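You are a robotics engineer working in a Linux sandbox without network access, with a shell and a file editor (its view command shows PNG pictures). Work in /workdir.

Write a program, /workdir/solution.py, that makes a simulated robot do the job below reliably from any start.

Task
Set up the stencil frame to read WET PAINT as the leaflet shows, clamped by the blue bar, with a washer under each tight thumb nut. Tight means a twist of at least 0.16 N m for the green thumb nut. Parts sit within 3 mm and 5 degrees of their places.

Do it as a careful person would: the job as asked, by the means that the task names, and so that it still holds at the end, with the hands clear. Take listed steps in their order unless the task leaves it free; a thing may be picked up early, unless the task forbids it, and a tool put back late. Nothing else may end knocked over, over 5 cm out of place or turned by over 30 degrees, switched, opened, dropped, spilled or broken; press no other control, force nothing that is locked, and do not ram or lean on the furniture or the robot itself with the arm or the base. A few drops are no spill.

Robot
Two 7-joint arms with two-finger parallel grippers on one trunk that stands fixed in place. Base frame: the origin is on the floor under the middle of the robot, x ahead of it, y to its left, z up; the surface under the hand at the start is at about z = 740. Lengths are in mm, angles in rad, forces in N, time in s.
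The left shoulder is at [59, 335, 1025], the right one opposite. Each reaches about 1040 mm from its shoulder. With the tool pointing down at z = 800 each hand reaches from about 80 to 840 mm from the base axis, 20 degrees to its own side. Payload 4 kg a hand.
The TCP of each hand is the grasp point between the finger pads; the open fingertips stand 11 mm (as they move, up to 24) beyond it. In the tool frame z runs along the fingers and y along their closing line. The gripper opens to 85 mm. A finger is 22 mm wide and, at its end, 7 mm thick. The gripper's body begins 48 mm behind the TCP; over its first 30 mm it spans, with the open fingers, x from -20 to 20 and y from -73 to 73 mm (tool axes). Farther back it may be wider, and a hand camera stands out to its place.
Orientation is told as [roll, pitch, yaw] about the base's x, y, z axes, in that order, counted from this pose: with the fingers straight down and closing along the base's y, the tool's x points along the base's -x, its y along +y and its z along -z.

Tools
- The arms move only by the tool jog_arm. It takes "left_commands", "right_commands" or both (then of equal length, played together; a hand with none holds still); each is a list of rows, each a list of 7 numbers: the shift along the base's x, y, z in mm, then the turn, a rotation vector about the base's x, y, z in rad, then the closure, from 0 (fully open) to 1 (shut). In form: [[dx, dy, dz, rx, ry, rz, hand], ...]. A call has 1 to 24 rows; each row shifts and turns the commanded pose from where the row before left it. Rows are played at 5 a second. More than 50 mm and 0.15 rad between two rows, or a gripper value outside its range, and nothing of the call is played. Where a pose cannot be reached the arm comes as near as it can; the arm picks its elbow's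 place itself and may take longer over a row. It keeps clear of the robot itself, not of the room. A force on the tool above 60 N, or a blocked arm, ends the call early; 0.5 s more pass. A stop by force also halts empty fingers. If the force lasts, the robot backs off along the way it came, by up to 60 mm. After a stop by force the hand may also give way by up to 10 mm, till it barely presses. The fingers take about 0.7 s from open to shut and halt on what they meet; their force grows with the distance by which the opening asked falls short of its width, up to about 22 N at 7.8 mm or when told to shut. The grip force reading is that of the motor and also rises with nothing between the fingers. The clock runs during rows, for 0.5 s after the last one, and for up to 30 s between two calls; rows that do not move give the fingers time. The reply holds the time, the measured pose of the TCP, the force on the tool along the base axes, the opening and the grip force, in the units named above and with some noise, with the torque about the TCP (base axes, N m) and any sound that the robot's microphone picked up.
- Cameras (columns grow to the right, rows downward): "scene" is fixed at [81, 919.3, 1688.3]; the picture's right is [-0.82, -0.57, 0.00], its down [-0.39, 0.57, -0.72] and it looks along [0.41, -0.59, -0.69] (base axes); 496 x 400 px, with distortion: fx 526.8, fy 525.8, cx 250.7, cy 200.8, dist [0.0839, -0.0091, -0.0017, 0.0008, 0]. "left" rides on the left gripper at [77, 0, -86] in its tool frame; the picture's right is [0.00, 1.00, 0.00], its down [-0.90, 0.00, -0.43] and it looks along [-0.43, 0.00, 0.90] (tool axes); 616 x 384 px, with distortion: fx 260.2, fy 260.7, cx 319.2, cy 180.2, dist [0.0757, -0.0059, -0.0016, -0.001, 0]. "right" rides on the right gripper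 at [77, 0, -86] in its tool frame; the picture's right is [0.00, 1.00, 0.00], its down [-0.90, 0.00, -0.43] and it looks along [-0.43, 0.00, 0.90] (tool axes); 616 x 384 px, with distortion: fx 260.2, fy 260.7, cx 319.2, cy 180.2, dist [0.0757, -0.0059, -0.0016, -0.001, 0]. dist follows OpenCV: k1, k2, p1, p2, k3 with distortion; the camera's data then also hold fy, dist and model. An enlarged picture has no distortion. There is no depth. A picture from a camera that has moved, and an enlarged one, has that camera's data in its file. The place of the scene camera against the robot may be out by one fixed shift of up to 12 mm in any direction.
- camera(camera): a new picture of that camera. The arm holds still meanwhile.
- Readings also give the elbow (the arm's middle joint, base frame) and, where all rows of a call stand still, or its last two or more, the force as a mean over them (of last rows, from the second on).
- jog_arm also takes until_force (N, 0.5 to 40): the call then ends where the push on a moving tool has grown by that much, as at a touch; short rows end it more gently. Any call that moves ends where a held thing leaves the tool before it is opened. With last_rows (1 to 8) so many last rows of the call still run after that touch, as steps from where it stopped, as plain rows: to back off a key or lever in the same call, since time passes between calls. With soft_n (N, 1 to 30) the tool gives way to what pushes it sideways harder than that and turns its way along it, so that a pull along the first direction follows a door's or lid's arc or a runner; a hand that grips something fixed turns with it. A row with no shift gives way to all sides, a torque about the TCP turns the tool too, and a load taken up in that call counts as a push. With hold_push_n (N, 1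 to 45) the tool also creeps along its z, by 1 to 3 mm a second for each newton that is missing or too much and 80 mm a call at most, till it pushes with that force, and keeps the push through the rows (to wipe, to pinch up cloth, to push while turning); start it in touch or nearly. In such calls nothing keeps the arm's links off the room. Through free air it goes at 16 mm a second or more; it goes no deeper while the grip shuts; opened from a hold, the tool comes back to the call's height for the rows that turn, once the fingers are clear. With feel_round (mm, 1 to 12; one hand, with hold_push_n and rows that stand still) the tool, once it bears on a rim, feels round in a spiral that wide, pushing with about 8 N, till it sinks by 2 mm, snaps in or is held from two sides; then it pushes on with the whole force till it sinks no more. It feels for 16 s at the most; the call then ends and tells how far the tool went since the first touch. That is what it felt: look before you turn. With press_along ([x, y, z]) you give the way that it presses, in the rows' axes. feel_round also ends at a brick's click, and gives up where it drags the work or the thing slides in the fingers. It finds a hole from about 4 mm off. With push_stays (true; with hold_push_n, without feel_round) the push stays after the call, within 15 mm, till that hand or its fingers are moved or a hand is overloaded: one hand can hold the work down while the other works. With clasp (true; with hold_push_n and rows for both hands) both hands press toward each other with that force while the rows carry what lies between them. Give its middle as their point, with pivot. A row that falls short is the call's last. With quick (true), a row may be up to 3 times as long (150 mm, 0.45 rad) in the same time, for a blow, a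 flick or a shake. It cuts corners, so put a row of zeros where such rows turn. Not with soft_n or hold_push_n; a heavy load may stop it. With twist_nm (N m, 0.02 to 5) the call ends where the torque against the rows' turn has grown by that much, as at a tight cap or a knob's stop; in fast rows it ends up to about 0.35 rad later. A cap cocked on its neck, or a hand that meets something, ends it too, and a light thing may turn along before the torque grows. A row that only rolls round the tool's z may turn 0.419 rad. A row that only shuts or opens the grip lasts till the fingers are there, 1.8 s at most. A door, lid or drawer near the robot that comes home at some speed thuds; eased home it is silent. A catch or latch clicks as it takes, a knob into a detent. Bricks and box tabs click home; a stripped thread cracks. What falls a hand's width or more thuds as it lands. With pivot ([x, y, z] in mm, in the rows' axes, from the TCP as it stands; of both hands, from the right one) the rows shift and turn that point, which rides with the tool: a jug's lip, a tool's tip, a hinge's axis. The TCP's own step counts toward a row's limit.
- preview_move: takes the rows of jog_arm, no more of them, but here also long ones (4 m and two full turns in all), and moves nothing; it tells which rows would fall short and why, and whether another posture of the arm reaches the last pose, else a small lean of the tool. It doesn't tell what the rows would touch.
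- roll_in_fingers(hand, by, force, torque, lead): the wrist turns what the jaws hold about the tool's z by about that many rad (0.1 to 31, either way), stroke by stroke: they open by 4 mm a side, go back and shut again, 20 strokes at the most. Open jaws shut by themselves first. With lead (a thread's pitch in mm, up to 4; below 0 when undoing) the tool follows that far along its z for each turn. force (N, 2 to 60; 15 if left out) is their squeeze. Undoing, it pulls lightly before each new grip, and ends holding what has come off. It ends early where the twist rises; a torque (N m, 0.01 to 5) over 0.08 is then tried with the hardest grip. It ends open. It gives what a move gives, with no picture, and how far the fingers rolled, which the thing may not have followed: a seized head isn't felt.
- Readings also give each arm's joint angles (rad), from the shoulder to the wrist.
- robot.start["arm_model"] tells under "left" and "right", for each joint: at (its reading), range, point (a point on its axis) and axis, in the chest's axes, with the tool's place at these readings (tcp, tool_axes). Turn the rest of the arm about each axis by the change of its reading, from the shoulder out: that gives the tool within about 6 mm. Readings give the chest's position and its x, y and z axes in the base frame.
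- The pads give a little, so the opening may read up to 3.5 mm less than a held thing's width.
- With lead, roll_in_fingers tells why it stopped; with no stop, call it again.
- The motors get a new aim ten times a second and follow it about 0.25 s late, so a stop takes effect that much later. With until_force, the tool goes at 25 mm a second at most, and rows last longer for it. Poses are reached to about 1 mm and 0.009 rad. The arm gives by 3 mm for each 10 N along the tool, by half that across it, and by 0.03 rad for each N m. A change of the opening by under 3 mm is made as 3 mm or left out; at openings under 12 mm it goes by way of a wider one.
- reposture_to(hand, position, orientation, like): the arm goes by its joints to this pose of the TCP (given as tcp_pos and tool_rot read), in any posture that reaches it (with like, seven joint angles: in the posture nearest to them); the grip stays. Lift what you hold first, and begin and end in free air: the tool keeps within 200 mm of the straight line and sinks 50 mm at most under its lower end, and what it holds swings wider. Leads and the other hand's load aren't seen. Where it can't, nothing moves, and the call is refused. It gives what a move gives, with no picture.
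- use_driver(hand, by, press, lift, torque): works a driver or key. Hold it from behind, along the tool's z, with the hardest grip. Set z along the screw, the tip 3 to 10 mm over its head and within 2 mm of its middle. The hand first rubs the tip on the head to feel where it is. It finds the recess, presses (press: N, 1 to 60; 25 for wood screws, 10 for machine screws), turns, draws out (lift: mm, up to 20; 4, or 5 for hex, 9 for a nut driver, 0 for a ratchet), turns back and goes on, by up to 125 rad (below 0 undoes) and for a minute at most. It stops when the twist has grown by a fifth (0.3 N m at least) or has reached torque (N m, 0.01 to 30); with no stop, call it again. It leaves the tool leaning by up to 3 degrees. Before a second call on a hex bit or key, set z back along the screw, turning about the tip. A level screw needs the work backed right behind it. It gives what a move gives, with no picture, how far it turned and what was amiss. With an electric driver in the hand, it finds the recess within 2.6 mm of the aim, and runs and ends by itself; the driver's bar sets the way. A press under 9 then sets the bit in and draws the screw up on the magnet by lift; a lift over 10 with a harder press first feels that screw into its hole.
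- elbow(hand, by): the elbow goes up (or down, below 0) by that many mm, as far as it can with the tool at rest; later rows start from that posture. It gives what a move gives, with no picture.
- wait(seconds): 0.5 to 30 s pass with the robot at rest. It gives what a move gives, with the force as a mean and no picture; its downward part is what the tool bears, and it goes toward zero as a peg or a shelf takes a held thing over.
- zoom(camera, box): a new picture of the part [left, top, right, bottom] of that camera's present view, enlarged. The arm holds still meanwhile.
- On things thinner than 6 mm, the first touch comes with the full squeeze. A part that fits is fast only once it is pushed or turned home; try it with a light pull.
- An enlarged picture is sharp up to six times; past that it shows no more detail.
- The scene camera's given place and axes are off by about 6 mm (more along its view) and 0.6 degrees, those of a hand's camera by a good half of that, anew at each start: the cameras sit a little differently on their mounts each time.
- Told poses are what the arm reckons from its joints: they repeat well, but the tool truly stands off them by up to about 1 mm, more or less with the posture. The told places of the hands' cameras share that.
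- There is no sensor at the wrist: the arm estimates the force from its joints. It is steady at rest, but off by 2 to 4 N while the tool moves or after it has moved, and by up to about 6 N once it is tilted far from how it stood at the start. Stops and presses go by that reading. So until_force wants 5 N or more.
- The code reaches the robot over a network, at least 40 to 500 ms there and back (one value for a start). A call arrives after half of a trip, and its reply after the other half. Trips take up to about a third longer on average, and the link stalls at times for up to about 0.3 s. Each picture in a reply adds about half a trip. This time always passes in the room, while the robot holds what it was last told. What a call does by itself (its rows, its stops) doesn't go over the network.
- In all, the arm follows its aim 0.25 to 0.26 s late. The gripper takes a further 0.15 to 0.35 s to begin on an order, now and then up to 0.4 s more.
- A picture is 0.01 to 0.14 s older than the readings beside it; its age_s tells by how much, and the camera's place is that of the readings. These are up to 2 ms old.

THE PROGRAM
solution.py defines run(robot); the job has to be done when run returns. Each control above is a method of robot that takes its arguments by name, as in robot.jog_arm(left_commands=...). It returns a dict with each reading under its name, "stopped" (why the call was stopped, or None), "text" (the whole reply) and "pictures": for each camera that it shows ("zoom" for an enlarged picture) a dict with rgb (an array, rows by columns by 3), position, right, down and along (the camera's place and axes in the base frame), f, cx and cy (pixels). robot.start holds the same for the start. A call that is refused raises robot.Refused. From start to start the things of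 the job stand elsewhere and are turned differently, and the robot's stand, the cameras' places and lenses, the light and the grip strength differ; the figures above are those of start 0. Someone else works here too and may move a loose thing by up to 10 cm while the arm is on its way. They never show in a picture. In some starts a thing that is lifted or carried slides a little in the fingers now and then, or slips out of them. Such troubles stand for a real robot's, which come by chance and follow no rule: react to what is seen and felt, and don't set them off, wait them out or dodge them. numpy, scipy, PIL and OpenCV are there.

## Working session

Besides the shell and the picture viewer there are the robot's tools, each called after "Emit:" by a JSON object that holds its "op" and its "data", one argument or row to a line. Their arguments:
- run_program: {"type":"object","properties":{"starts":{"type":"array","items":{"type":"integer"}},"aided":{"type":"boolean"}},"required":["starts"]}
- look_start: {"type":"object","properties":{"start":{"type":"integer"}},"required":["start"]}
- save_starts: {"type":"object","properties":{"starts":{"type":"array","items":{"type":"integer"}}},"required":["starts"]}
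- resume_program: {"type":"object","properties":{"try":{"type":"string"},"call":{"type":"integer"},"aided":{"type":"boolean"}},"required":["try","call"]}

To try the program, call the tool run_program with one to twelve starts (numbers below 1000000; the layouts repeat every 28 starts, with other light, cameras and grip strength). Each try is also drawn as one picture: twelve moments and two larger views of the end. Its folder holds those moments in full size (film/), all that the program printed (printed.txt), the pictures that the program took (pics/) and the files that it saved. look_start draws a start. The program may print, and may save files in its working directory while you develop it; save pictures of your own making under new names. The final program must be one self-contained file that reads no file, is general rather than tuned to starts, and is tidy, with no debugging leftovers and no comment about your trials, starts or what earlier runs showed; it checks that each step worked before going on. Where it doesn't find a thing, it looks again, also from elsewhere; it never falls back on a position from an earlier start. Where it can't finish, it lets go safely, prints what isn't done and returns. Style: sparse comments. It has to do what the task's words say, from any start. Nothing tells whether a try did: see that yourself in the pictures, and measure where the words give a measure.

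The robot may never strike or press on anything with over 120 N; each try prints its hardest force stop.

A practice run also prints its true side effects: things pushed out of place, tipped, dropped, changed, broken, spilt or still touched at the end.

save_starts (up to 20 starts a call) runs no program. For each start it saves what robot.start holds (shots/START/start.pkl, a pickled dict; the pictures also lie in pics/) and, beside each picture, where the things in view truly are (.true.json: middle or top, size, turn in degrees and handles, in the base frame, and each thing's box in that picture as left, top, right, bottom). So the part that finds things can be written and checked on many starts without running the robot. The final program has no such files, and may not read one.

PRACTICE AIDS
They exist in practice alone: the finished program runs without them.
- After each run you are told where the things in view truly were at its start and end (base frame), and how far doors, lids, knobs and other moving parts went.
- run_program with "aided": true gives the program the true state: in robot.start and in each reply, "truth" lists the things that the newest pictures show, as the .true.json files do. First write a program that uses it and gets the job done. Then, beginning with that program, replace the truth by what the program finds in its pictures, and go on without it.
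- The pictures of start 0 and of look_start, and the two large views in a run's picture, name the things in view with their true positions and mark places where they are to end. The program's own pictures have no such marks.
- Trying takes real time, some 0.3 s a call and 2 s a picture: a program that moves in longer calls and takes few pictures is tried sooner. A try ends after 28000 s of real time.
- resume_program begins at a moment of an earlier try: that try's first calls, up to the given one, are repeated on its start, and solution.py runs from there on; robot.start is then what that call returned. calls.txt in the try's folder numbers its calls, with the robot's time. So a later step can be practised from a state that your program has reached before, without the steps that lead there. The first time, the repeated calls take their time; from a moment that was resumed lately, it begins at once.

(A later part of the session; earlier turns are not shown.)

```bash
cd /workdir && sed -n 1,430p src/f_job.py
```

```text
# ---------------------------------------------------------------- doing the job

# pinch: the gripped point; beyond: how far the fingertips pass it; floor: the least height of their corners;
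# swings: the tool's leans about the closing line, the best first. The fingertips ride up over a washer on a bare
# top, so that is taken with the corners of a steeply leaning hand.
Handling = namedtuple("Handling", "width opening pinch beyond floor yaws swings")
SWINGS, LOW_SWING, HIGH_SWING = (0, -0.1, 0.1, -0.2, 0.2, -0.35, 0.35, -0.5, 0.5), -0.62, 1.0
HANDLING = {
    "stencil": Handling(2.0, 14.0, (0, LIP_V, 10), 5.5, 4.5, (0, PI), SWINGS),
    "bar": Handling(15.0, 27.0, (0, 0, 8), 3.5, 4.0, (0, PI), SWINGS[:3]),
    "washer": Handling(20.0, 31.0, (0, 0, 1), 4.5, -8.0, (-PI / 2, PI / 2), SWINGS),
    "bare washer": Handling(19.0, 27.0, (0, 0, 0), 9.4, 1.0, ALL_YAWS[::3], (HIGH_SWING,)),
    "nut": Handling(25.6, 38.0, (0, 0, 11), 7.0, 3.0, ALL_YAWS[::6], SWINGS),
    "nut on its side": Handling(25.6, 38.0, (0, 0, 13), 7.0, 3.0, (0, PI), (HIGH_SWING, 0.75, 0.5, 0.25, 0, -0.25)),
    "nut on its top": Handling(25.6, 38.0, (0, 0, 5), 10.5, 2.5, ALL_YAWS[::3], (HIGH_SWING, 0.85)),
}
# The points that have to meet their pins.
HOLES = {"stencil": [(-10, PIN_V, 0), (10, PIN_V, 0), (0, LIP_V, 0)], "bar": [(-STUD_U, 0, 0), (STUD_U, 0, 0)],
         "washer": [(0, 0, 0)], "nut": [(0, 0, 0)]}
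BAR_TOP, NUT_START = FRAME_TOP + 14, STUD_TOP - 10
NUT_SEAT = BAR_TOP + 2
NUT_WAIT = NUT_SEAT + 1  # a nut that bears alone levers the bar's other end up
SNUG, TIGHT, FIRM = 0.1, 0.24, 0.36
TRIES = 10
Plan = namedtuple("Plan", "cost hand grasp grip")


@lru_cache(maxsize=None)
def grasps(kind):
    """Tool poses in the part's axes: cost, the pose to close at, and the pose that the pads then give."""
    how = HANDLING[kind]
    skews = (0, -0.25, 0.25) if kind == "washer" else (0,)
    shifts = {"stencil": (0, -6, 6), "bar": (0, -15, 15)}.get(kind, (0,))
    sides = (0, -3.5, 3.5) if kind in ("stencil", "bar") else (0,)
    cants = (0, -0.07, 0.07, -0.14, 0.14) if kind == "stencil" else (0,)
    tips = grid([-11, 11], [-how.opening / 2 - 5, how.opening / 2 + 5], [tip_reach(how.opening)])
    back = DOWN @ pose((0, 0, how.beyond - tip_reach(how.width)))
    options = []
    for yaw, skew, shift, side, swing, cant in product(how.yaws, skews, shifts, sides, how.swings, cants):
        pinch = pose(np.add(how.pinch, (shift, 0, 0)), yaw + skew)
        grasp, square = pinch @ pose((0, side, 0), lean=(cant, swing, 0)) @ back, pinch @ pose(lean=(0, swing, 0)) @ back
        lift = max(0, how.floor - apply(grasp, tips)[:, 2].min())
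        cost = 60 * abs(swing - how.swings[0]) + 250 * abs(cant) + 40 * abs(skew) + 1.5 * abs(shift) + 3.5 * abs(side)
        options.append((cost, raised(grasp, lift), raised(square, lift)))
    return sorted(options, key=lambda option: option[0])


def righted(shape, grip):
    """The least tilt to which a tipped nut can be swung above the bench, and the tool's pose for it."""
    swung = [tool((0, 0, 0), lean=(0, swing, 0)) for swing in np.linspace(LOW_SWING, HIGH_SWING, 19)]
    return cheapest([(tilt_of(T @ grip @ shape.edges[0].lie), T) for T in swung])


def turned(seat, shape):
    """The poses in the frame that are as good as this one."""
    count = {"stencil": 1, "bar": 2}.get(shape.name, 12)
    return [seat @ pose(yaw=2 * PI * k / count) for k in range(count)]


def lean_limit(shape):
    return HIGH_SWING + 0.15 if shape is WASHER else 0.3


def cheapest(options):
    return min(options, key=lambda option: option[0], default=None)


class Job(Bench):
    def __init__(self, robot):
        super().__init__(robot)
        self.steps = [(letter, pose((PITCH * (slot - 4), 0, FRAME_TOP))) for slot, letter in enumerate(TEXT)]
        self.steps.append(("bar", pose((0, STUD_V, FRAME_TOP + 2))))
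        self.steps += [(key, pose((u, STUD_V, z))) for key, z in (("washer", BAR_TOP), ("nut", NUT_START))
                       for u in (-STUD_U, STUD_U)]
        self.setbacks, self.frame_lost, self.dice = 0, False, np.random.default_rng(0)
        self.failures = (Trouble, robot.Refused, ValueError)

    def open_steps(self, count=None):
        taken = [(part.key, part.seat) for part in self.parts if part.seat is not None]
        return [(key, seat) for key, seat in self.steps[:count] if not any(key == k and apart(seat, s) < 1 for k, s in taken)]

    # -------- choosing how to take a part

    def whim(self):
        """A cost that varies the choices after a setback."""
        return self.dice.uniform(0, 10 * max(0, self.setbacks - 1))

    def seat_for(self, hand, shape, grip, seat):
        """The cost and the pose of the best way to bring a part to its seat with this grip, or None."""
        options = []
        for option in turned(seat, shape):
            T = hand.frame @ option @ inv(grip)
            if (lean_of(T) < lean_limit(shape) and hand.reaches(T, 20) and hand.reaches(raised(T, 45), 20)
                    and self.leaflets.gap(apply(T, hand_points(0))) > 5):
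                # The camera should be over free pins, over the frame when at a stud, and away from the other hand.
                toward = (inv(hand.frame) @ T)[0, 0]
                cost = {"stencil": -4 * toward, "bar": -10 * hand.side * T[1, 0]}.get(
                    shape.name, 30 + 30 * toward * np.sign(seat[0, 3]))
                options.append((cost + abs(hand.angles(T)[2] - PI), option))
        return cheapest(options)

    def plan(self, part, seat):
        """The best way to grip the part where it lies, or None."""
        how, best = HANDLING[part.kind], None
        body, fingers = hand_points(how.opening), finger_points(how.opening)
        points, span = (np.vstack([fingers, body]), 160) if how.swings[0] else (fingers, 60)
        near = [solid for solid in self.obstacles(part) if box_gap(apply(part.T, how.pinch), *solid) < span]
        for base, grasp, square in grasps(part.kind):
            if best and base > best.cost + 10:
                break
            T = part.T @ grasp
            hands = [hand for hand in self.hands if hand.reaches(T) and hand.reaches(raised(T, 50))]
            headroom = self.leaflets.gap(apply(T, body)) if hands else 0
            if headroom < 5:
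                continue
            room = min([box_gap(apply(T, points), *solid).min() for solid in near], default=9)
            if room < 1 and part.rest is None and not part.fallen():
                continue
            base += max(0, 20 - headroom) + 7 * max(0, 4 - room)
            for hand in hands:
                onward = (50 * righted(part.shape, inv(square))[0],) if part.tipped else self.seat_for(hand, part.shape, inv(square), seat)
                cost = base + (onward[0] if onward else 120) + apart(hand.T, T) / 100 + self.whim()
                cost += 8 * abs(how.swings[0] * np.cos(hand.angles(T)[2]))  # a steep lean suits the arm best sideways
                if (onward or part.rest is None) and (best is None or cost < best.cost):
                    best = Plan(cost, hand, grasp, inv(square))
        return best

    # -------- taking

    def confirm(self, hand, part):
        """Look at the part from just above it; a part that has gone is struck off."""
        view, solids = hand.look(), self.seated_solids(part.shape)
        if part.shape is BAR or part.fallen():
            spread = freedom(part.shape, True)
            if part.shape is BAR:  # only its middle shows
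                spread = [0.01, 3, 2 if part.fallen() else 0.6, 0.004, 0.004, 0.01]
            found = fit(part.shape, [view], part.T, spread, (6, 4, 2, 1.5), solids)
            note("confirm", hand, [view], [(part.shape, found)], solids, found.T)
            now = Part(part.shape, found.T, part.key) if found.quality > 0.6 else None
        else:
            shape, guess = (NUT if part.tipped else part.shape, part.T) if part.rest is None else (REST, part.rest)
            yaws = yaw_of(guess) + np.radians(np.arange(-12, 13, 3))
            now = self.examine(hand, shape, np.r_[guess[:2, 3], BENCH], 14 if part.tipped else 9, solids, yaws)
        if now is None or now.key not in (part.key, "?") or now.kind != part.kind or abs(yaw_of(inv(now.T) @ part.T)) > 0.3:
            self.lose(part)
            if now:
                self.record(now)
            raise Trouble("the %s isn't as it was" % part.name)
        part.shape, part.T, part.rest = now.shape, now.T, now.rest

    def pick(self, part, plan):
        hand, how = plan.hand, HANDLING[part.kind]
        hand.opening = how.opening
        self.travel(hand, raised(part.T @ plan.grasp, 45))
        self.confirm(hand, part)
        goal = part.T @ plan.grasp
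        hand.move(raised(goal, 18))
        hand.settle(raised(goal, 18), [(0, 0, 20)], within=0.7, tries=3)
        if hand.move(goal, step=6, until_force=8) and hand.T[2, 3] > goal[2, 3] + 2.5:
            self.lose(part)
            raise Trouble("the fingers came down on something beside the %s" % part.name)
        if part.kind == "bare washer":
            hand.jog([np.r_[0, 0, -1.0, 0, 0, 0]] * 8, until_force=6)
        hand.open(0.0)
        log("  pick", show(inv(goal) @ hand.T), hand.width)
        if not 0.5 * how.width < hand.width < how.width + 2.5:
            hand.open(how.opening)
            self.lose(part)
            raise Trouble("the fingers missed the %s" % part.name)
        off = apply(inv(hand.T) @ part.T, how.pinch) - apply(plan.grip, how.pinch)
        grip = shifted(plan.grip, off * (1, 0, 1))  # along their closing line the pads centre the part
        hand.part, hand.grip, hand.held_width = part, grip, hand.width
        hand.rise(12)

    def way_out(self, part, seat, limit):
        """The slide over the bench that best brings the part to where it can be gripped, if it costs under the limit."""
        if limit < 10 or part.rest is not None or part.fallen():
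            return None
        rim = apply(part.T, box_points(part.shape.boxes[0], 12))
        rim = rim[rim[:, 2] > part.T[2, 3] + 1]
        near = [solid for solid in self.obstacles(part) if box_gap(rim, *solid).min() < 210]
        options = []
        for length, angle in product((15, *range(30, 200, 20)), np.radians(np.arange(0, 360, 15))):
            shift = length * np.array([np.cos(angle), np.sin(angle), 0])
            swept = np.vstack([rim + s * shift for s in np.linspace(15 / length, 1, length // 10)])
            room = min([box_gap(swept, *solid).min() for solid in near], default=9)
            options.append((length / 2 + 15 * max(0, 8 - room) + 10 * max(0, -self.leaflets.gap(swept)) + self.whim(), shift))
        best, home = (limit, None), part.T
        for cost, shift in sorted(options, key=lambda option: option[0]):
            if cost < best[0]:
                part.T = shifted(home, 0.85 * shift)
                plan = self.plan(part, seat)
                if plan and cost + plan.cost < best[0]:
                    best = cost + plan.cost, shift
        part.T = home
        return best[1]

    def drag(self, part, shift):
        """Slide a part under the shut fingertips."""
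        top = (0, 0, part.shape.boxes[0][1][2])
        middle = apply(part.T, top)
        hand, T = self.vantage(middle, (0, 0, tip_reach(0)), room=6)
        log("DRAG", shift, hand.name, show(T @ DOWN))
        hand.opening = 0.0
        self.travel(hand, raised(T, 55))
        self.confirm(hand, part)
        T = shifted(T, apply(part.T, top) - middle)
        T = raised(T, middle[2] - apply(T, finger_points(0))[:, 2].min())
        self.lose(part)
        if not hand.move(raised(T, 7), step=15, until_force=8) and hand.jog([np.r_[0, 0, -1.0, 0, 0, 0]] * 14, until_force=6):
            log("  touch", hand.T[2, 3] - T[2, 3], hand.force)
            count = int(norm(shift) / 6)
            hand.jog([np.r_[shift / count, 0, 0, 0]] * count)
            part.T = shifted(part.T, shift)
        hand.rise(30)

    # -------- measuring what is held

    def see_grip(self, hand, views, solids=()):
        """Measure how the part sits in the fingers."""
        shape, best = hand.part.shape, None
        pads = inv(hand.grip) @ pose((0, 0, 18))
        reaches = {"bar": (10, 7, 4, 2.5, 1.5, 1), "stencil": (5, 3, 2, 1.2, 1)}.get(shape.name, (3, 2, 1.2, 0.8, 0.6))
        for x, z, swing in ((0, 0, 0), (-4, 0, 0), (4, 0, 0), (0, 5, 0), (0, 0, -0.25), (0, 0, 0.25), (-9, 0, 0), (9, 0, 0)):
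            start = hand.T @ hand.grip @ pads @ pose((x, 0, z), lean=(0, swing * (0.15 if shape is BAR else 1), 0)) @ inv(pads)
            found = fit(shape, views, start, [4, 0.03 if shape is STENCIL else 0.5, 1.5, 0.002, 0.1, 0.01], reaches, solids, pads)
            if best is None or found.quality > best.quality + 0.03:
                best = found
            if best.quality > 0.85:
                break
        note("grip", hand, views, [(shape, best)], solids, inv(pads) @ inv(hand.grip) @ inv(hand.T) @ best.T @ pads)
        if best.quality < 0.55:
            raise Trouble("the %s doesn't sit well in the fingers" % hand.part.name)
        hand.grip = inv(hand.T) @ best.T

    def measure(self, hand):
        """The frame's pose, with the grip measured in the same pictures."""
        part, views = hand.part, [hand.look()]
        load = [(hand.T @ hand.grip, np.array(box) + [[-2], [2]]) for box in part.shape.boxes]
        frame = self.see_frame(hand, views, load, lengthwise=part.shape is not BAR)
        if part.shape is BAR:  # the other hand sees one end; its views are shifted to agree on the frame
            helper = self.other(hand)
            ends = self.see_stud(helper)
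            agree = frame @ inv(self.see_frame(helper, ends, load))
            for view in ends:
                view.T, view.fingers = agree @ view.T, [(agree @ T, box) for T, box in view.fingers]
            views += ends
        elif part.shape is not STENCIL:
            views = [hand.zoom(apply(hand.T @ hand.grip, (0, 0, 8 * (part.shape is NUT))), 19)]
        self.see_grip(hand, views, self.seated_solids(STENCIL) if part.shape is STENCIL else [])
        return frame

    def near_stud(self, hand):
        studs = apply(hand.frame, [(u, STUD_V, STUD_TOP) for u in (-STUD_U, STUD_U)])
        return studs[(hand.side * studs[:, 1]).argmax()]

    def watch_stud(self, hand):
        hand.opening = 0.0
        self.fly(hand, self.vantage(self.near_stud(hand), (22, 0, 80), [hand], across=hand.frame[:3, 0])[1])

    def see_stud(self, hand):
        return [hand.look(), hand.zoom(self.near_stud(hand), 38)]

    # -------- checking a seat

    def hover(self, shape, seat):
        """Bring a hand over a seat as if to grip the part in it; returns the hand and the seat as it is turned."""
        grip = inv(grasps(shape.name)[0][2])
        options = []
        for hand in self.hands:
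            option = self.seat_for(hand, shape, grip, seat)
            if option:
                T = raised(hand.frame @ option[1] @ inv(grip), 32)
                options.append((option[0] + apart(hand.T, T) / 40 + norm(T[:3, 3] - hand.shoulder) / 20, hand, T, option[1]))
        if not options:
            raise Trouble("no hand reaches the %s's seat" % shape.name)
        _, hand, T, seat = cheapest(options)
        hand.opening = HANDLING[shape.name].opening
        self.travel(hand, T)
        return hand, seat

    def see_seated(self, hand, part, seat):
        """The pose in the frame of a part that is in or near its seat, or None."""
        shape = part.shape
        views = self.see_stud(hand) if shape is BAR else [hand.look()]
        frame = self.see_frame(hand, views, [(hand.frame @ seat, box) for box in shape.boxes])
        solids = [solid for other in self.seated(shape) if other is not part for solid in other.solids()]
        about, starts = np.eye(4), [seat]
        if shape is STENCIL:  # one that has missed its pins lies on them, sloping down to its lip
            about, spread = pose((0, LIP_V, 0)), [1.5, 0.7, 0.2, 0.06, 0.004, 0.03]
            starts.append(seat @ about @ pose(lean=(0.1, 0, 0)) @ inv(about))
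            solids += [(frame @ seat @ pose((u, PIN_V, 0)), ((-2.5, -2.5, 0), (2.5, 2.5, 8))) for u in (-10, 10)]
        else:
            spread = {"bar": [1, 1, 0.6, 0.004, 0.002, 0.004], "washer": [1.5, 1.5, 0.2, 0.01, 0.01, 0.001],
                      "nut": [0.1, 0.1, 3, 0.01, 0.01, 0.001]}[shape.name]
            solids += [(frame, box) for box in FRAME.boxes[2:]]
            if shape is not BAR:
                views = [hand.zoom(apply(frame @ seat, (0, 0, 8 * (shape is NUT))), 22)]
            if shape is NUT:
                starts += [raised(seat, z - seat[2, 3]) for z in (NUT_SEAT, NUT_START)]
        found = max((fit(shape, views, frame @ start, spread, (3, 2, 1.5, 1), solids, about) for start in starts),
                    key=lambda option: option.quality)
        note("seated", hand, views, [(shape, found)], solids, inv(seat) @ inv(frame) @ found.T)
        return inv(frame) @ found.T if found.quality > 0.6 else None

    def sits(self, hand, part, seat):
        """Look whether the part is in its seat; of the bar, the end near the hand."""
        at, holes = self.see_seated(hand, part, seat), HOLES[part.shape.name]
        if at is None:
            return False
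        miss = apply(at, holes) - apply(seat, holes)
        if part.shape is BAR:
            miss = miss[[norm(apply(hand.frame @ seat, holes) - hand.T[:3, 3], axis=1).argmin()]]
        log("  sits", np.round(miss, 2).tolist())
        return abs(miss[:, :2]).max() < 2.7 and miss[:, 2].max() < (5 if part.shape is BAR else 3.5)

    def check(self, part, seat, hand=None):
        """Look at the seat, with the given hand from where it stands; a part that is in it is recorded as seated."""
        if part.shape is BAR:
            for each in self.hands:
                self.watch_stud(each)
        elif hand is None:
            hand, seat = self.hover(part.shape, seat)
        if not all(self.sits(each, part, seat) for each in (self.hands if part.shape is BAR else [hand])):
            return False
        part.seat, part.T = seat, self.hands[0].frame @ seat
        self.parts = [known for known in self.parts if known is not part] + [part]
        return True

    # -------- putting

    def line_up(self, hand, seat, within):
        """Bring the held part to a pose in the frame, looking till it is there."""
        holes = HOLES[hand.part.shape.name]
        for attempt in range(5):
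            frame = self.measure(hand)
            miss = apply(inv(frame) @ hand.T @ hand.grip, holes) - apply(seat, holes)
            log("  miss", np.round(miss, 2).tolist())
            goal = frame @ seat @ inv(hand.grip)
            if lean_of(goal) > lean_limit(hand.part.shape) + 0.15 or not hand.reaches(goal, 3):
                raise Trouble("the %s has turned too far in the fingers" % hand.part.name)
            level = abs(miss[:, 2]).max() < (2.5 if hand.part.shape is BAR else 1.3)
            if level and norm(miss[:, :2], axis=1).max() < within * (1 + 0.25 * attempt):
                return goal
            if abs(miss).max() > 3:
                hand.move(goal, step=10, turn=0.04, until_force=12)
            hand.settle(goal, apply(hand.grip, holes))
            if within > 1.5:
                return goal
        raise Trouble("the %s won't line up" % hand.part.name)

    def insert(self, hand, seat):
        part, holes = hand.part, HOLES[hand.part.shape.name]
        is_bar = part.shape is BAR
        above = raised(seat, (PIN_TOP if part.shape is STENCIL else STUD_TOP) + (6 if is_bar else 2.2) - seat[2, 3])
        # A stencil comes down a little way off its neighbour, till it is past the neighbour's lip.
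        aside = sum(3 * np.sign(seat[0, 3] - other.seat[0, 3]) for other in self.seated(STENCIL)
                    if part.shape is STENCIL and apart(seat, other.seat) < 1.5 * PITCH)
        high = shifted(above, (aside, 0, 10))
        self.travel(hand, hand.frame @ raised(high, max(0, CRUISE + 12 * is_bar - BENCH - high[2, 3])) @ inv(hand.grip))
        if is_bar:
            self.watch_stud(self.other(hand))
        hand.move(raised(self.line_up(hand, high, 9), -10), step=4, until_force=7)
        for _ in range(4):
            goal = self.line_up(hand, above, 0.55)
            drop = above[2, 3] - seat[2, 3] + (-2.5 if is_bar else 0.3)
            touched = hand.jog([np.r_[0, 0, -drop / 6, 0, 0, 0]] * 6, until_force=7)
            if part.shape is STENCIL:
                if self.sits(hand, part, seat):
                    return
            else:
                miss = apply(inv(self.measure(hand)) @ hand.T @ hand.grip, holes) - apply(seat, holes)
                log("  down", touched, np.round(miss, 2).tolist())
                if miss[:, 2].max() < (15 if is_bar else 5.5) and abs(miss[:, :2]).max() < 3.5:
                    return
            hand.rise(goal[2, 3] + 2 - hand.T[2, 3])
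        raise Trouble("the %s won't go on" % part.name)

    def release(self, hand, seat):
        """Let go, and look whether the part has stayed in its seat."""
        part = hand.part
        part.T = hand.T @ hand.grip
        self.lose(part)
        hand.open(HANDLING[part.shape.name].opening)
        if part.shape is NUT:
            self.roll(hand, seat, 2 * PI * (NUT_START - NUT_WAIT))
            seat = raised(seat, NUT_WAIT - NUT_START)
        hand.rise(32)
        if not self.check(part, seat, hand):
            raise Trouble("the %s isn't in its seat" % part.name)
        self.lost.remove(part)

    def free_spot(self, part):
        """The nearest bare place beside the frame that both hands reach."""
        frame = self.hands[0].frame
        spots = np.array([spot for spot in grid(np.arange(280, 680, 15), frame[1, 3] + np.arange(-300, 300, 15), [BENCH])
                          if all(norm(spot + (0, 0, 330) - hand.shoulder) < hand.span - 60 for hand in self.hands)])
        outline = box_points(((-202, -8, 0), (202, 8, 0)), 20) if part.shape is BAR else brim(circle(0, 0, 42, 16), 0)[:, :3]
        points = (spots[:, None] + outline @ frame[:3, :3].T).reshape(-1, 3)
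        room = np.min([box_gap(points, *solid) for solid in self.obstacles(part)], axis=0).reshape(len(spots), -1).min(1)
        cost = norm(spots - part.T[:3, 3], axis=1) + 100 * np.maximum(0, 25 - room)
        return pose(spots[cost.argmin()], yaw_of(frame))

    def set_down(self, hand):
        """Lay the held part on a free place: a washer on its rest, a tipped nut as upright as can be."""
        part = hand.part
        place = self.free_spot(part) if part.rest is None else raised(part.rest, 16)
        level, points = inv(hand.grip), np.vstack([finger_points(hand.width), hand.load(), hand_points(hand.width)])
        if part.tipped:
            level = righted(part.shape, hand.grip)[1]
            level = shifted(level, -np.r_[apply(level @ hand.grip, (0, 0, 0))[:2], apply(level, points)[:, 2].min() + 6])

        def cost(T):
            room = min(box_gap(apply(T, points), *solid).min() for solid in self.obstacles(part))
            roll = hand.angles(T)[2]
            return (100 * (not hand.reaches(raised(T, 50))) + 50 * (part.rest is None and min(room, self.headroom(hand, T)) < 5)
                    + abs(roll - hand.roll) / 4 + lean_of(T) * abs(np.cos(roll)) + 2 * abs(T[1, 1]) * (part.shape is STENCIL))

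        count = 2 if part.shape is BAR or part.rest is not None else 16
        goal = min((place @ pose(yaw=2 * PI * k / count) @ level for k in range(count)), key=cost)
        log("SET", part.kind, show(goal @ DOWN), cost(goal))
        self.travel(hand, raised(goal, 16))
        hand.move(raised(goal, -1), step=5, until_force=7)
        self.lose(part)
        hand.open(HANDLING[part.kind].opening)
        hand.rise(40)

    # -------- the nuts
```

```bash
cd /workdir && sed -n 431,900p src/f_job.py
```

```text
    def roll(self, hand, seat, by, torque=TIGHT):
        """Turn the nut between the open fingers down its stud; True if it has reached the torque."""
        stud = (hand.frame @ seat)[:2, 3]
        for _ in range(8):
            hand.settle(tool((*stud, hand.T[2, 3]), yaw_of(hand.T @ DOWN)), within=0.6, tries=4)
            reply = self.robot.roll_in_fingers(hand=hand.name, by=float(min(by, 31)), lead=1.0, torque=torque)
            stop, by = hand.read(reply), by - reply["fingers rolled"]
            log("  roll", torque, stop, reply["fingers rolled"], np.round(hand.T[:2, 3] - stud, 1), hand.width)
            if stop and "torque asked for" in stop:
                return True
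            if stop and "nothing" in stop:
                raise Trouble("the nut isn't between the fingers")
            if by < 0.5:
                break
        return False

    def screw(self, nut, torque):
        """Turn a nut that is on its stud down to the torque; with none, to just short of its washer."""
        hand, seat = self.hover(NUT, nut.seat)
        at = self.see_seated(hand, nut, seat)
        if at is None:
            self.lose(nut)
            raise Trouble("the nut isn't on its stud")
        height, end = np.clip(at[2, 3], NUT_SEAT, NUT_START), NUT_SEAT if torque else NUT_WAIT
        goal = raised(hand.frame @ seat @ grasps("nut")[0][2], height - seat[2, 3])
        hand.settle(raised(goal, 24), within=0.7, tries=4)
        if hand.move(goal, step=6, until_force=8) and hand.T[2, 3] > goal[2, 3] + 2.5:
            raise Trouble("the fingers came down on the nut")
        reached = self.roll(hand, seat, max(1, 2 * PI * (height - end + (3 if torque else 0))), torque or TIGHT)
        for _ in range(3 if torque == TIGHT else 0):  # the torque is only estimated, so go well past it
            self.roll(hand, seat, 1.2, FIRM)
        hand.rise(32)
        at = self.see_seated(hand, nut, raised(seat, end - seat[2, 3]))
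        if at is None or at[2, 3] > end + 1.8 or (torque and not reached):
            raise Trouble("the nut isn't down tight")
        nut.seat = raised(seat, end - seat[2, 3])
        return True

    # -------- the steps

    def relocate_frame(self):
        hand = min(self.hands, key=lambda each: 1000 * bool(each.part) - each.side * each.frame[1, 3])
        found = self.find_frame(hand)
        for each in self.hands:
            each.frame = found
        self.frame_moved(hand, found)
        self.frame_lost = False

    def note_slips(self):
        for hand in self.hands:
            if hand.part and hand.slipped():
                self.lose(hand.part)
                hand.part = None

    def recover(self):
        """Get back to a known bench, and to empty hands unless it is only the frame that has moved."""
        self.note_slips()
        if self.frame_lost:
            self.relocate_frame()
            if not self.lost:
                return
        for hand in self.hands:
            if hand.part:
                self.set_down(hand)
        while self.lost:
            part = self.lost[-1]
            seats = [seat for key, seat in self.open_steps()
                     if key == part.key and apart(self.hands[0].frame @ seat, part.T) < 30]
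            if part.key in self.missing() and not any(self.check(part, seat) for seat in seats):
                self.hunt(part.key, part.T)
            self.lost.pop()

    def fetch(self, key, seat):
        """Take a part for the seat; returns the hand that holds it, or None if the part had to be slid first."""
        if not self.loose(key):
            self.hunt(key)
        options = [(self.plan(part, seat), part) for part in self.loose(key)]
        goal = self.hands[0].frame @ seat
        plan, part = min(options, key=lambda o: (o[0].cost if o[0] else 400) + apart(o[1].T, goal) / 10)
        log("PLAN", part.name, show(part.T), plan and (round(plan.cost), plan.hand.name, show(plan.grasp @ DOWN)))
        shift = self.way_out(part, seat, plan.cost - 90 if plan else 400)
        if shift is not None:
            self.drag(part, shift)
            return None
        if plan is None:
            self.lose(part)
            raise Trouble("the %s is out of reach" % part.name)
        self.pick(part, plan)
        return plan.hand

    def place(self, count):
        """Work on the first open seat; True once so many seats are filled."""
        for key, seat in self.open_steps(count)[:1]:
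            hand = next((each for each in self.hands if each.part), None) or self.fetch(key, seat)
            option = hand and hand.part.key == key and not hand.part.tipped and self.seat_for(hand, hand.part.shape, hand.grip, seat)
            if option:
                self.insert(hand, option[1])
                self.release(hand, option[1])
        return not self.open_steps(count)

    def turn_nut(self, index, torque):
        if not self.place(len(self.steps)):
            return False
        nut = sorted(self.seated(NUT), key=lambda part: part.seat[0, 3])[index]
        return (not torque and nut.seat[2, 3] < NUT_WAIT + 0.5) or self.screw(nut, torque)

    def prepare(self, hand):
        if not hand.calibrated:
            self.calibrate(hand)
        self.survey(hand)
        return True

    def persist(self, step, *details):
        """Repeat a step till it has worked, looking again after each setback."""
        reason = "it keeps going wrong"
        for attempt in range(TRIES):
            self.setbacks = attempt
            try:
                self.recover()
                if step(*details):
                    return
            except self.failures as trouble:
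                log_trouble(trouble)
                reason, self.frame_lost = trouble, self.frame_lost or isinstance(trouble, FrameLost)
        raise Trouble(reason)

    def stand_back(self):
        self.note_slips()
        for action, hand in product((self.set_down, Hand.let_go, self.park), self.hands):
            if hand.part or action == self.park:
                with suppress(*self.failures):
                    action(hand)

    def run(self):
        try:
            for hand in self.hands:
                self.persist(self.prepare, hand)
            dump(self)
            for count in range(1, len(self.steps) + 1):
                self.persist(self.place, count)
            for index, torque in ((0, 0), (1, 0), (1, SNUG), (0, TIGHT), (1, TIGHT), (0, TIGHT)):
                self.persist(self.turn_nut, index, torque)
        except Trouble as trouble:
            left = ["placing the " + name_of(key) for key, _ in self.open_steps()] + ["tightening the nuts"]
            print("Stopped: %s. Not done: %s." % (trouble, ", ".join(left)))
        self.stand_back()


def run(robot):
    Job(robot).run()
```

```bash
cd /workdir && cat src/c_view.py; cat src/y_debug.py; cat z_test.py mkt.py mk.sh tb.py
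```

```text
# ---------------------------------------------------------------- seeing

Fit = namedtuple("Fit", "shape T quality seen mount")


def blocked(eye, points, solids, margin):
    """Whether the line of sight through each point meets one of the boxes."""
    hit = np.zeros(len(points), bool)
    for T, (low, high) in solids:
        back = inv(T)
        start = apply(back, eye)
        way = apply(back, points) - start + 1e-9
        a, b = (np.array(low) - margin - start) / way, (np.array(high) + margin - start) / way
        hit |= np.maximum(np.minimum(a, b).max(1), 0) < np.maximum(a, b).min(1)
    return hit


class View:
    def __init__(self, picture, hand):
        self.picture, self.tint, self.f = picture, hand.tint, picture["f"]
        self.size = np.array(picture["rgb"].shape[1::-1])
        told = np.eye(4)
        left, _, right = np.linalg.svd(np.array([picture["right"], picture["down"], picture["along"]], float).T)
        told[:3, :3], told[:3, 3] = left @ right, picture["position"]
        self.tool, self.T = told @ inv(CAMERA), told @ hand.mount
        self.fingers = [(self.tool, box) for box in (PALM, *finger_boxes(hand.width))]
        self.margin = 0.9 if hand.calibrated else 6.0
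        self.layers = {}

    def project(self, points, T=None):
        local = apply(inv(self.T if T is None else T), points)
        depth = np.maximum(local[..., 2], 1.0)
        x, y = np.clip(local[..., 0] / depth, -2.5, 2.5), np.clip(local[..., 1] / depth, -2.5, 2.5)
        if "dist" in self.picture:
            k1, k2, p1, p2, k3 = self.picture["dist"]
            r2 = np.minimum(x * x + y * y, 4.0)
            grow = 1 + r2 * (k1 + r2 * (k2 + r2 * k3))
            x, y = (x * grow + 2 * p1 * x * y + p2 * (r2 + 2 * x * x),
                    y * grow + 2 * p2 * x * y + p1 * (r2 + 2 * y * y))
        return np.stack([self.picture["cx"] - 0.5 + self.f * x,
                         self.picture["cy"] - 0.5 + self.picture.get("fy", self.f) * y], -1)

    def shows(self, points, solids=(), border=4):
        pixels = self.project(points)
        shown = ((pixels > border) & (pixels < self.size - 1 - border)).all(1)
        shown &= apply(inv(self.T), points)[:, 2] > 20
        shown[shown] = ~(blocked(self.T[:3, 3], points[shown], self.fingers, self.margin)
                         | blocked(self.T[:3, 3], points[shown], solids, 1.2))
        return shown

    def layer(self, colour):
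        """A picture in which the colour stands about one above the bench."""
        if colour not in self.layers:
            rgb = cv2.GaussianBlur((self.picture["rgb"] / self.tint).astype(np.float32), (0, 0), 0.7)
            total = rgb.sum(2) + 20
            r, g, b = np.moveaxis(rgb / total[..., None], 2, 0)
            around = cv2.GaussianBlur(total, (0, 0), 12)
            light = 2 * total / around
            if colour == "any":
                layer = np.dstack([1.5 * light, 14 * (r - g), 14 * (g - b)])
            elif colour in ("light", "total"):
                layer = light if colour == "light" else total
            elif colour == "dark blue":  # unlike a hue, this and the next don't shift an edge
                layer = (2.5 * (b - r) - 0.35) * light
            elif colour == "lit yellow":
                paint = np.maximum(r + g - 2 * b, 0) * total
                layer = paint / np.maximum(cv2.blur(maximum_filter(paint, 13), (7, 7)), 0.35 * around)
            else:
                layer = np.clip({"yellow": (r + g - 2 * b) / 0.7, "wood": (r - 1.5 * g + 0.5 * b) / 0.08, "blue": (b - r) / 0.22,
                                 "green": (g - np.maximum(r, b)) / 0.13}[colour], 0, 1)
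            self.layers[colour] = layer.astype(np.float32)
        return self.layers[colour]

    def sample(self, colour, pixels):
        pixels = pixels.astype(np.float32)
        values = cv2.remap(self.layer(colour), pixels[..., 0], pixels[..., 1], cv2.INTER_LINEAR,
                           borderMode=cv2.BORDER_REPLICATE)
        return np.atleast_3d(values)

    def plan(self, colour, centre, half, step, solids=()):
        """The layer redrawn from above on the level of centre, and where it is valid."""
        marks = step * np.arange(-half, half + 1)
        points = centre + grid(marks, marks, [0])
        size = (len(marks), len(marks))
        return self.sample(colour, self.project(points).reshape(*size, 2)), self.shows(points, solids).reshape(size)

    def outline(self, edges, T):
        """The edge points that bound the part from this side: places, tangents and outward directions."""
        points, first, second = np.split(edges.rows, 3, axis=1)
        T = T @ edges.lie
        eye = apply(inv(T), self.T[:3, 3])
        one, other = ((unit(eye - points) * normal).sum(1) for normal in (first, second))
        keep = np.where((first * second).sum(1) < -0.9, one > 0.25, (one > 0) != (other > 0))
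        keep &= ~blocked(eye, points, [(np.eye(4), box) for box in edges.behind], 0.4)
        turned = unit(np.stack([np.cross(first, second), first + second])[:, keep]) @ T[:3, :3].T
        return apply(T, points[keep]), turned[0], turned[1]

    def trace(self, edges, T, reach, solids):
        """Look across each expected edge for the real one."""
        points, along, outward = self.outline(edges, T)
        shown = self.shows(points, solids)
        if not shown.any():
            return np.zeros((0, 9)), len(points)
        points, along, outward = points[shown], along[shown], outward[shown]
        pixels = self.project(points)
        normals = unit(self.project(points + 0.2 * along) - pixels)[:, ::-1] * (1, -1)
        normals *= np.sign(((self.project(points + 0.2 * outward) - pixels) * normals).sum(1))[:, None]
        scale = self.f / apply(inv(self.T), points)[:, 2]
        step = np.maximum(reach * scale / 8, 0.5)
        marks = np.arange(-11, 12)
        colour = "dark blue" if edges.colour == "blue" and reach < 3 else edges.colour
        across = self.sample(colour, pixels[:, None] + (step[:, None] * marks)[..., None] * normals[:, None])
        drop = (across[:, :-4] + across[:, 1:-3] - across[:, 3:-1] - across[:, 4:]) / 2
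        drop = norm(drop, axis=2) if edges.colour == "any" else edges.sign * drop[..., 0]
        before, peak, after = drop[:, :-2], drop[:, 1:-1], drop[:, 2:]
        appeal = np.where((peak >= before) & (peak >= after), np.tanh(2 * peak), 0) * np.exp(-(marks[3:-3] / 9) ** 2)
        best = np.arange(len(points)), appeal.argmax(1)
        bend = np.minimum(before[best] - 2 * peak[best] + after[best], -1e-6)
        offset = (best[1] - 8 + np.clip((before[best] - after[best]) / (2 * bend), -0.5, 0.5)) * step
        found = (appeal[best] > 0) & (peak[best] > 0.13)
        return np.c_[apply(inv(T), points), pixels + offset[:, None] * normals, normals, scale, found], len(shown)


def fit(shape, views, T, spread, reaches=(4, 2.5, 1.5, 1.0), solids=(), about=np.eye(4)):
    """Move the shape onto the edges seen. The spread allows for three shifts and three turns in the axes of
    about, which are told in the shape's own; six more are for the camera's mount."""
    spread = np.r_[spread, 0.25]
    x, homes = np.zeros(len(spread)), [view.T for view in views]

    def placed(x):
        return T @ about @ twist(x) @ inv(about), twist(x[6:]) if len(x) > 7 else np.eye(4)

    def misses(x):
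        at, mount = placed(x)
        gaps = [(view.project(apply(at, rows[:, :3]), home @ mount) - rows[:, 3:5]) * rows[:, 5:7]
                for view, home, rows in zip(views, homes, traced)]
        return np.vstack(gaps).sum(1) + x[-1]  # blur makes a part look a little fatter or thinner

    for reach in reaches:
        at, mount = placed(x)
        traced, expected = [], 0
        for view, home in zip(views, homes):
            view.T = home @ mount
            traces = [view.trace(edges, at, reach, solids) for edges in shape.edges]
            view.T = home
            traced.append(np.vstack([rows for rows, _ in traces]))
            expected += sum(count for _, count in traces)
        scale, found = np.vstack(traced)[:, 7:].T
        if found.sum() < 8:
            return Fit(shape, T, 0.0, 0.0, np.eye(4))
        noise = np.maximum(0.4, 0.12 * scale)
        slope = np.array([misses(x + 1e-3 * way) for way in np.diag(spread)]).T
        miss = misses(x)
        slope, change = (slope - miss[:, None]) / 1e-3, np.zeros(len(x))
        for width in (1.0, 0.5, 0.3, 0.2, 0.2):
            left = (miss + slope @ change) / np.maximum(2 * noise, width * reach * scale)
            weight = found / noise ** 2 / (1 + left ** 2) ** 2 * min(1.0, 100 * len(views) / found.sum())
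            change = -np.linalg.solve(slope.T @ (weight[:, None] * slope) + np.eye(len(x)),
                                      slope.T @ (weight * miss) + x / spread)
        x += change * spread
    close = (found > 0) & (abs(misses(x)) < np.maximum(1.0, 0.5 * scale))
    at, mount = placed(x)
    return Fit(shape, at, close.mean(), len(close) / expected, mount)


def search(shape, view, centre, radius, step, yaws, solids=()):
    """Try the shape lying flat at each place and yaw near centre; returns the best poses with their scores."""
    level = np.array(centre, float) + shape.level * UP
    eye, outlines = view.T[:3, 3], []

    def flat(points):
        return (eye + (points - eye) * (level[2] - eye[2]) / (points[:, 2:] - eye[2]) - level)[:, :2]

    for yaw, edges in product(yaws, shape.edges):
        points, along, outward = view.outline(edges, pose(centre, yaw))
        normals = unit(flat(points + 0.2 * along) - flat(points))[:, ::-1] * (1, -1)
        normals *= edges.sign * np.sign(((flat(points + 0.2 * outward) - flat(points)) * normals).sum(1))[:, None]
        ways = np.round(bearing(normals.T) * 8 / PI).astype(int) % 16
        outlines.append((edges.colour, np.round(flat(points) / step).astype(int), ways))
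    span = int(radius / step)
    rim = min(max(abs(cells).max(initial=0) for _, cells, _ in outlines), 150)
    strength = {}
    for colour in {edges.colour for edges in shape.edges}:
        plan, valid = view.plan(colour, level, span + rim, step, solids)
        dx, dy = np.gradient(np.atleast_3d(cv2.GaussianBlur(plan, (0, 0), 0.8)), axis=(0, 1))
        for way in range(16):
            drop = -4 * (dx * np.cos(way * PI / 8) + dy * np.sin(way * PI / 8))
            drop *= (drop ** 2 / (16 * (dx ** 2 + dy ** 2) + 1e-6)) ** 2
            drop = norm(drop, axis=2) if colour == "any" else drop[..., 0]
            strength[colour, way] = (np.tanh(1.5 * drop) * valid).astype(np.float32)
    scores = np.zeros((len(yaws), 2 * span + 1, 2 * span + 1), np.float32)
    for k, score in enumerate(scores):
        groups = outlines[k * len(shape.edges):(k + 1) * len(shape.edges)]
        for colour, cells, ways in groups:
            for (i, j), way in zip(np.clip(cells, -rim, rim) + rim, ways):
                score += strength[colour, way][i:i + 2 * span + 1, j:j + 2 * span + 1]
        score /= max(1, sum(len(ways) for _, _, ways in groups))
    best, top = scores.argmax(0), scores.max(0)
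    peaks = sorted(zip(*np.nonzero((top == maximum_filter(top, int(30 / step))) & (top > 0.15))), key=lambda c: -top[c])
    return [(top[i, j], pose(centre + step * np.array([i - span, j - span, 0]), yaws[best[i, j]])) for i, j in peaks[:6]]


class Chart:
    """One wide view redrawn as a map of the bench."""
    XS, YS = np.arange(160, 940, 4.0), np.arange(-640, 720, 4.0)

    def __init__(self, view, frame):
        points = grid(self.XS, self.YS, [BENCH])
        self.view, self.pixels = view, view.project(points).reshape(len(self.XS), -1, 2)
        self.shown = view.shows(points).reshape(len(self.XS), -1)
        on_frame = blocked(view.T[:3, 3], points, [(frame, ((-206, -46, 0), (206, 46, FRAME_TOP)))], 5)
        total, yellow = self.colour("total"), self.colour("yellow")
        level = np.median(total[self.shown & (self.XS < 720)[:, None] & (abs(self.YS) < 500)])
        pale = (total > 1.35 * level) | ((total > 0.9 * level) & (self.colour("wood") > 0.25))
        white = self.shown & ~on_frame.reshape(self.shown.shape) & pale & (yellow < 0.25) & (self.XS > 650)[:, None]
        white = cv2.morphologyEx(white.astype(np.uint8), cv2.MORPH_OPEN, np.ones((2, 2), np.uint8))
        count, labels, stats, _ = cv2.connectedComponentsWithStats(white, connectivity=4)
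        self.paper, self.front = np.zeros(white.shape, bool), np.full(len(self.YS), np.inf)
        for k in range(1, count):
            if stats[k, cv2.CC_STAT_AREA] > 200 and stats[k, [cv2.CC_STAT_TOP, cv2.CC_STAT_HEIGHT]].sum() > len(self.XS) - 30:
                hull = cv2.convexHull(cv2.findNonZero((labels == k).astype(np.uint8)))
                sheet = cv2.fillConvexPoly(np.zeros_like(white), hull, 1) > 0
                first = np.where(sheet.any(0), sheet.argmax(0), len(self.XS) - 1)
                foot = (first < first.min() + 6) & sheet.any(0) & self.shown[first - 2, np.arange(len(first))]
                self.front = np.minimum(self.front, np.where(foot, self.XS[first], np.inf))
                self.paper |= sheet

    def colour(self, name):
        return self.view.sample(name, self.pixels)[..., 0]

    def patches(self, colour, size, solids):
        """The middles of patches of the colour that don't belong to the solids."""
        mask = (self.colour(colour) > 0.6) & self.shown & ~self.paper
        i, j = np.nonzero(mask)
        mask[i, j] = ~blocked(self.view.T[:3, 3], np.c_[self.XS[i], self.YS[j], np.full(len(i), BENCH)], solids, 4)
        heat = cv2.GaussianBlur(mask.astype(np.float32), (0, 0), size / 12)
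        peaks = np.argwhere((heat == maximum_filter(heat, size // 4)) & (heat > 0.4))
        return [np.array([self.XS[i], self.YS[j], BENCH]) for i, j in peaks]


class Leaflets:
    """The leaflets as slopes that rise from the near edge of the paper."""
    HEIGHT, RUN = 268.0, 0.5

    def __init__(self, charts):
        fronts = np.sort([chart.front for chart in charts] + [np.full(len(Chart.YS), np.inf)], axis=0)
        self.front = grey_opening(np.where(fronts[1] < fronts[0] + 20, fronts[1], fronts[0]), 25)
        solid = (Chart.XS[:, None] >= self.front).astype(np.uint8)
        outside, inside = (cv2.distanceTransform(mask, cv2.DIST_L2, 5) for mask in (1 - solid, solid))
        self.gaps = np.minimum(4 * (outside - inside) - 2, 500)

    def gap(self, points):
        height = points[:, 2] - BENCH
        i = np.clip((points[:, 0] - self.RUN * height - Chart.XS[0]) / 4 + 0.5, 0, len(Chart.XS) - 1).astype(int)
        j = np.clip((points[:, 1] - Chart.YS[0]) / 4 + 0.5, 0, len(Chart.YS) - 1).astype(int)
        return np.maximum(0.9 * self.gaps[i, j], height - self.HEIGHT).min()


def read_letter(view, T, solids=()):
    """The letter cut out of a stencil, or None where it can't be told."""
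    us, vs = np.arange(-15, 15, 0.5), np.arange(-27, 9, 0.5)
    points = apply(T, grid(us, vs, [1]))
    shown = view.shows(points, [(T, LIP), *solids]).reshape(len(us), -1)
    if shown.mean() < 0.55:
        return None
    yellow = view.sample("yellow", view.project(points).reshape(len(us), -1, 2))[..., 0][shown]
    cut = 1 - yellow / max(np.percentile(yellow, 75), 0.3)
    if (cut > 0.35).mean() < 0.02:
        return " "
    likeness = {}
    for letter in set(TEXT) - {" "}:
        drawn = np.zeros(shown.shape, np.uint8)
        for stroke in STROKES[letter]:
            cv2.polylines(drawn, [np.round((np.array(stroke) + (15, 27)) * 2).astype(np.int32)[:, ::-1].copy()], False, 255, 7)
        likeness[letter] = np.corrcoef(cv2.GaussianBlur(drawn, (0, 0), 1.5)[shown], cut)[0, 1]
    second, first = sorted(likeness, key=likeness.get)[-2:]
    return first if likeness[first] > 0.6 and likeness[first] > likeness[second] + 0.05 else None


import pickle, time
_N = [0]
def show(T):
    x = untwist(T)
    return "(%.1f %.1f %.1f | %.2f %.2f %.2f)" % (*x[:3], *np.degrees(yaw_and_lean(T)[1][:2]), np.degrees(yaw_of(T)))
def note(tag, hand, views, items, solids, T):
    _N[0] += 1
    print("  #%d %s %s %s %s" % (_N[0], tag, hand.name[0] if hand else "", " ".join("%s q%.2f s%.2f" % (s.name, f.quality, f.seen) for s, f in items), show(T)), flush=True)
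    ims = []
    for view in views:
        im = view.picture["rgb"].copy()
        for shape, f in items:
            home = view.T
            view.T = home @ f.mount
            for e in shape.edges:
                P = view.outline(e, f.T)[0]
                for x, y in view.project(P[view.shows(P, solids)]):
                    im[int(round(y)), int(round(x))] = (255, 0, 0)
            view.T = home
        ims.append(im[:384])
    cv2.imwrite("n%03d.jpg" % _N[0], np.hstack(ims)[..., ::-1], [cv2.IMWRITE_JPEG_QUALITY, 92])
    pickle.dump(([(v.picture, v.T, v.tool, v.tint, v.fingers) for v in views], [(s.name, f.T) for s, f in items], solids), open("n%03d.pkl" % _N[0], "wb"))
def log(*a):
    print(*a, flush=True)

def dump(job):
    hands = [{k: v for k, v in vars(h).items() if k not in ("robot", "view", "part")} for h in job.hands]
    parts = [(p.shape.name, p.T, p.key, p.rest) for p in job.parts]
    pickle.dump((hands, parts, vars(job.leaflets), [(c.view.picture, c.view.T, c.view.tint, c.paper, c.shown) for c in job.charts]), open("state.pkl", "wb"))


def log_jog(hand, stop):
    if hand.part and (hand.slipped() or (stop and "as much as was asked" not in stop) or abs(hand.width - hand.held_width) > 0.7):
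        at = hand.T @ hand.grip
        print("HELD", hand.part.name, "width", hand.width, "of", hand.held_width, "at", np.round(at[:3, 3], 1), "before", np.round(hand.part.T[:3, 3], 1), stop, flush=True)
    elif stop and "as much as was asked" not in stop:
        print("STOP", stop, flush=True)
def log_trouble(trouble):
    print("TROUBLE", type(trouble).__name__, trouble, flush=True)
    if not isinstance(trouble, Trouble):
        import traceback; traceback.print_exc()
import base64, zlib
class Proxy:
    """Opens the fingers during a carry, as a stand-in for a slip."""
    def __init__(s, robot): s.robot, s.after, s.truth = robot, None, None
    def __getattr__(s, name): return getattr(s.robot, name)
    def camera(s, **kw):
        r = s.robot.camera(**kw); s.truth = r.get("truth"); return r
    def jog_arm(s, **kw):
        key = s.after and s.after[0] + "_commands"
        if key in kw:
            rows = kw[key]
            if s.after[1] < len(rows) - 1:
                rows = [r[:6] + [0.5 if k >= s.after[1] else r[6]] for k, r in enumerate(rows)][:s.after[1] + 4]
                s.robot.jog_arm(**{key: rows}); s.after = None
                print("DROPPED", flush=True)
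                return s.robot.jog_arm(**{key: [[0, 0, 0, 0, 0, 0, 1.0]]})
            s.after[1] -= len(rows) - 1
        return s.robot.jog_arm(**kw)
class Test(Job):
    def insert(self, hand, seat):
        part = hand.part
        if self.drops[part.key] and not part.tipped:
            n = self.drops[part.key].pop(0)
            if n == "back":
                goal = hand.frame @ raised(seat, CRUISE + 6 - BENCH - seat[2, 3]) @ inv(hand.grip)
                self.travel(hand, goal); raise Trouble("test: put it back")
            if n is not None: self.robot.after = [hand.name, n]
        super().insert(hand, seat)
    def record(self, part):
        if part.family in ("nut", "washer"):
            near = [(t["name"], t["centre"], t["size"]) for t in self.robot.truth or [] if part.family in t["name"] and norm(np.array(t["centre"][:2]) - part.T[:2, 3]) < 40]
            print("RECORD", part.kind, show(part.T), near, flush=True)
        super().record(part)
def run(robot):
    global TRIES
    TRIES = OPT.get("tries", 30)
    hands, parts, leaf, _ = pickle.loads(zlib.decompress(base64.b64decode(BLOB)))
    def init(self, robot, name):
        vars(self).update(hands[name == "right"]); self.part = self.view = None; self.robot = robot
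    Hand.__init__ = init
    proxy = Proxy(robot); job = Test(proxy)
    reply = robot.wait(seconds=0.5)
    for h in job.hands: h.read(reply); h.opening = 0.0
    SH = {"stencil": STENCIL, "bar": BAR, "washer": WASHER, "nut": NUT}
    job.parts = [Part(SH[n], T, key if n == "stencil" else None, rest) for n, T, key, rest in parts]
    job.leaflets = Leaflets.__new__(Leaflets); vars(job.leaflets).update(leaf)
    real = Leaflets.__init__
    Leaflets.__init__ = lambda self, charts: vars(self).update(leaf)
    for key, seat in job.steps[:10]:
        part = job.loose(key)[0]; part.seat = seat; part.T = job.hands[0].frame @ seat
    job.drops = {"washer": list(OPT.get("washer", [])), "nut": list(OPT.get("nut", []))}
    job.whim = lambda: job.dice.uniform(0, 10 * max(0, min(job.setbacks, 3) - 1))
    try:
        for count in range(11, OPT.get("upto", 14) + 1):
            job.persist(job.place, count)
        if OPT.get("tighten"):
            for index, torque in ((0, 0), (1, 0), (1, SNUG), (0, TIGHT), (1, TIGHT), (0, TIGHT)):
                job.persist(job.turn_nut, index, torque)
    except Trouble as trouble:
        print("Stopped", trouble)
    job.stand_back()
import sys, pickle, base64, glob, zlib
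import numpy as np
# usage: mkt.py rundir "python options"
hands, parts, leaf, charts = pickle.load(open(sys.argv[1] + "/state.pkl", "rb"))
blob = base64.b64encode(zlib.compress(pickle.dumps((hands, parts, leaf, [])))).decode()
src = "".join(open(f).read() for f in sorted(glob.glob("src/[a-f]_*.py")) + ["src/y_debug.py"])
open("solution.py", "w").write(src + "\nBLOB = %r\nOPT = dict(%s)\n" % (blob, sys.argv[2]) + open("z_test.py").read())
cd /workdir; cat src/[a-f]_*.py src/y_debug.py > solution.py; python -m py_compile solution.py
import pickle, glob, sys, time
import numpy as np
for f in sorted(glob.glob("src/[a-f]_*.py")) + ["src/y_debug.py"]: exec(open(f).read())
SH = {"stencil": STENCIL, "bar": BAR, "washer": WASHER, "nut": NUT}
def state(path):
    hands, parts, leaf, charts = pickle.load(open(path, "rb"))
    class R: pass
    job = Job.__new__(Job)
    real = Hand.__init__
    def init(self, robot, name): vars(self).update(hands[name == "right"]); self.part = self.view = None; self.robot = None
    Hand.__init__ = init
    R.Refused = KeyError; Job.__init__(job, R)
    Hand.__init__ = real
    job.parts = []
    for name, T, key, rest in parts:
        job.parts.append(Part(SH[name], T, key if name == "stencil" else None, rest))
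    job.charts = []
    for picture, T, tint, *_ in charts:
        h = job.hands[0]; h.width = 0; v = View(picture, h); v.T, v.tint = T, tint
        job.charts.append(Chart(v, h.frame))
    job.leaflets = Leaflets(job.charts)
    job.pics = charts
    return job
def drawmap(job, k=0.4):
    im = np.full((int(760 * k), int(1360 * k), 3), 255, np.uint8)
    f = lambda p: (int((720 - p[1]) * k), int((960 - p[0]) * k))
    for y, x in zip(Chart.YS, job.leaflets.front):
        if np.isfinite(x): cv2.line(im, f((x, y)), f((960, y)), (200, 200, 200), 2)
    def poly(T, box, col):
        (a, b, _), (c, d, _) = box
        cv2.polylines(im, [np.array([f(p) for p in apply(T, [(a, b, 0), (c, b, 0), (c, d, 0), (a, d, 0)])])], True, col, 1)
    for box in frame_shape().boxes: poly(job.hands[0].frame, box, (90, 90, 90))
    for p in job.parts:
        for T, box in p.solids(): poly(T, box, {"stencil": (0, 140, 220), "bar": (255, 0, 0), "nut": (0, 160, 0), "washer": (0, 0, 0)}[p.shape.name])
        if p.shape is STENCIL: cv2.putText(im, p.key, f(p.T[:3, 3] + (-8, 8, 0)), 0, 0.4, (0, 0, 0))
    return im
if __name__ == "__main__":
    ims = []
    for path in sorted(glob.glob("runs/026_start*/state.pkl")):
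        job = state(path); name = path.split("start")[1].split("/")[0]
        im = drawmap(job); cv2.putText(im, name, (5, 20), 0, 0.7, (0, 0, 0)); ims.append(im)
        print(name, "shoulder", np.round(job.hands[0].shoulder), round(job.hands[0].span), round(job.hands[0].wrist))
        for key, seat in job.steps:
            t = time.time(); plan, part = min([(job.plan(p, seat), p) for p in job.loose(key)], key=lambda o: (o[0].cost if o[0] else 400) + apart(o[1].T, job.hands[0].frame @ seat) / 10)
            if plan is None or plan.cost > 45: print("   ", repr(key), show(part.T), plan and (round(plan.cost), plan.hand.name, show(plan.grasp @ DOWN), bool(job.seat_for(plan.hand, part.shape, plan.grip, seat))), "%.1fs" % (time.time() - t))
            part.seat = seat; part.T = job.hands[0].frame @ seat
    while len(ims) % 3: ims.append(ims[0] * 0)
    cv2.imwrite("/tmp/a.png", np.vstack([np.hstack(ims[i:i + 3]) for i in range(0, len(ims), 3)]))
```

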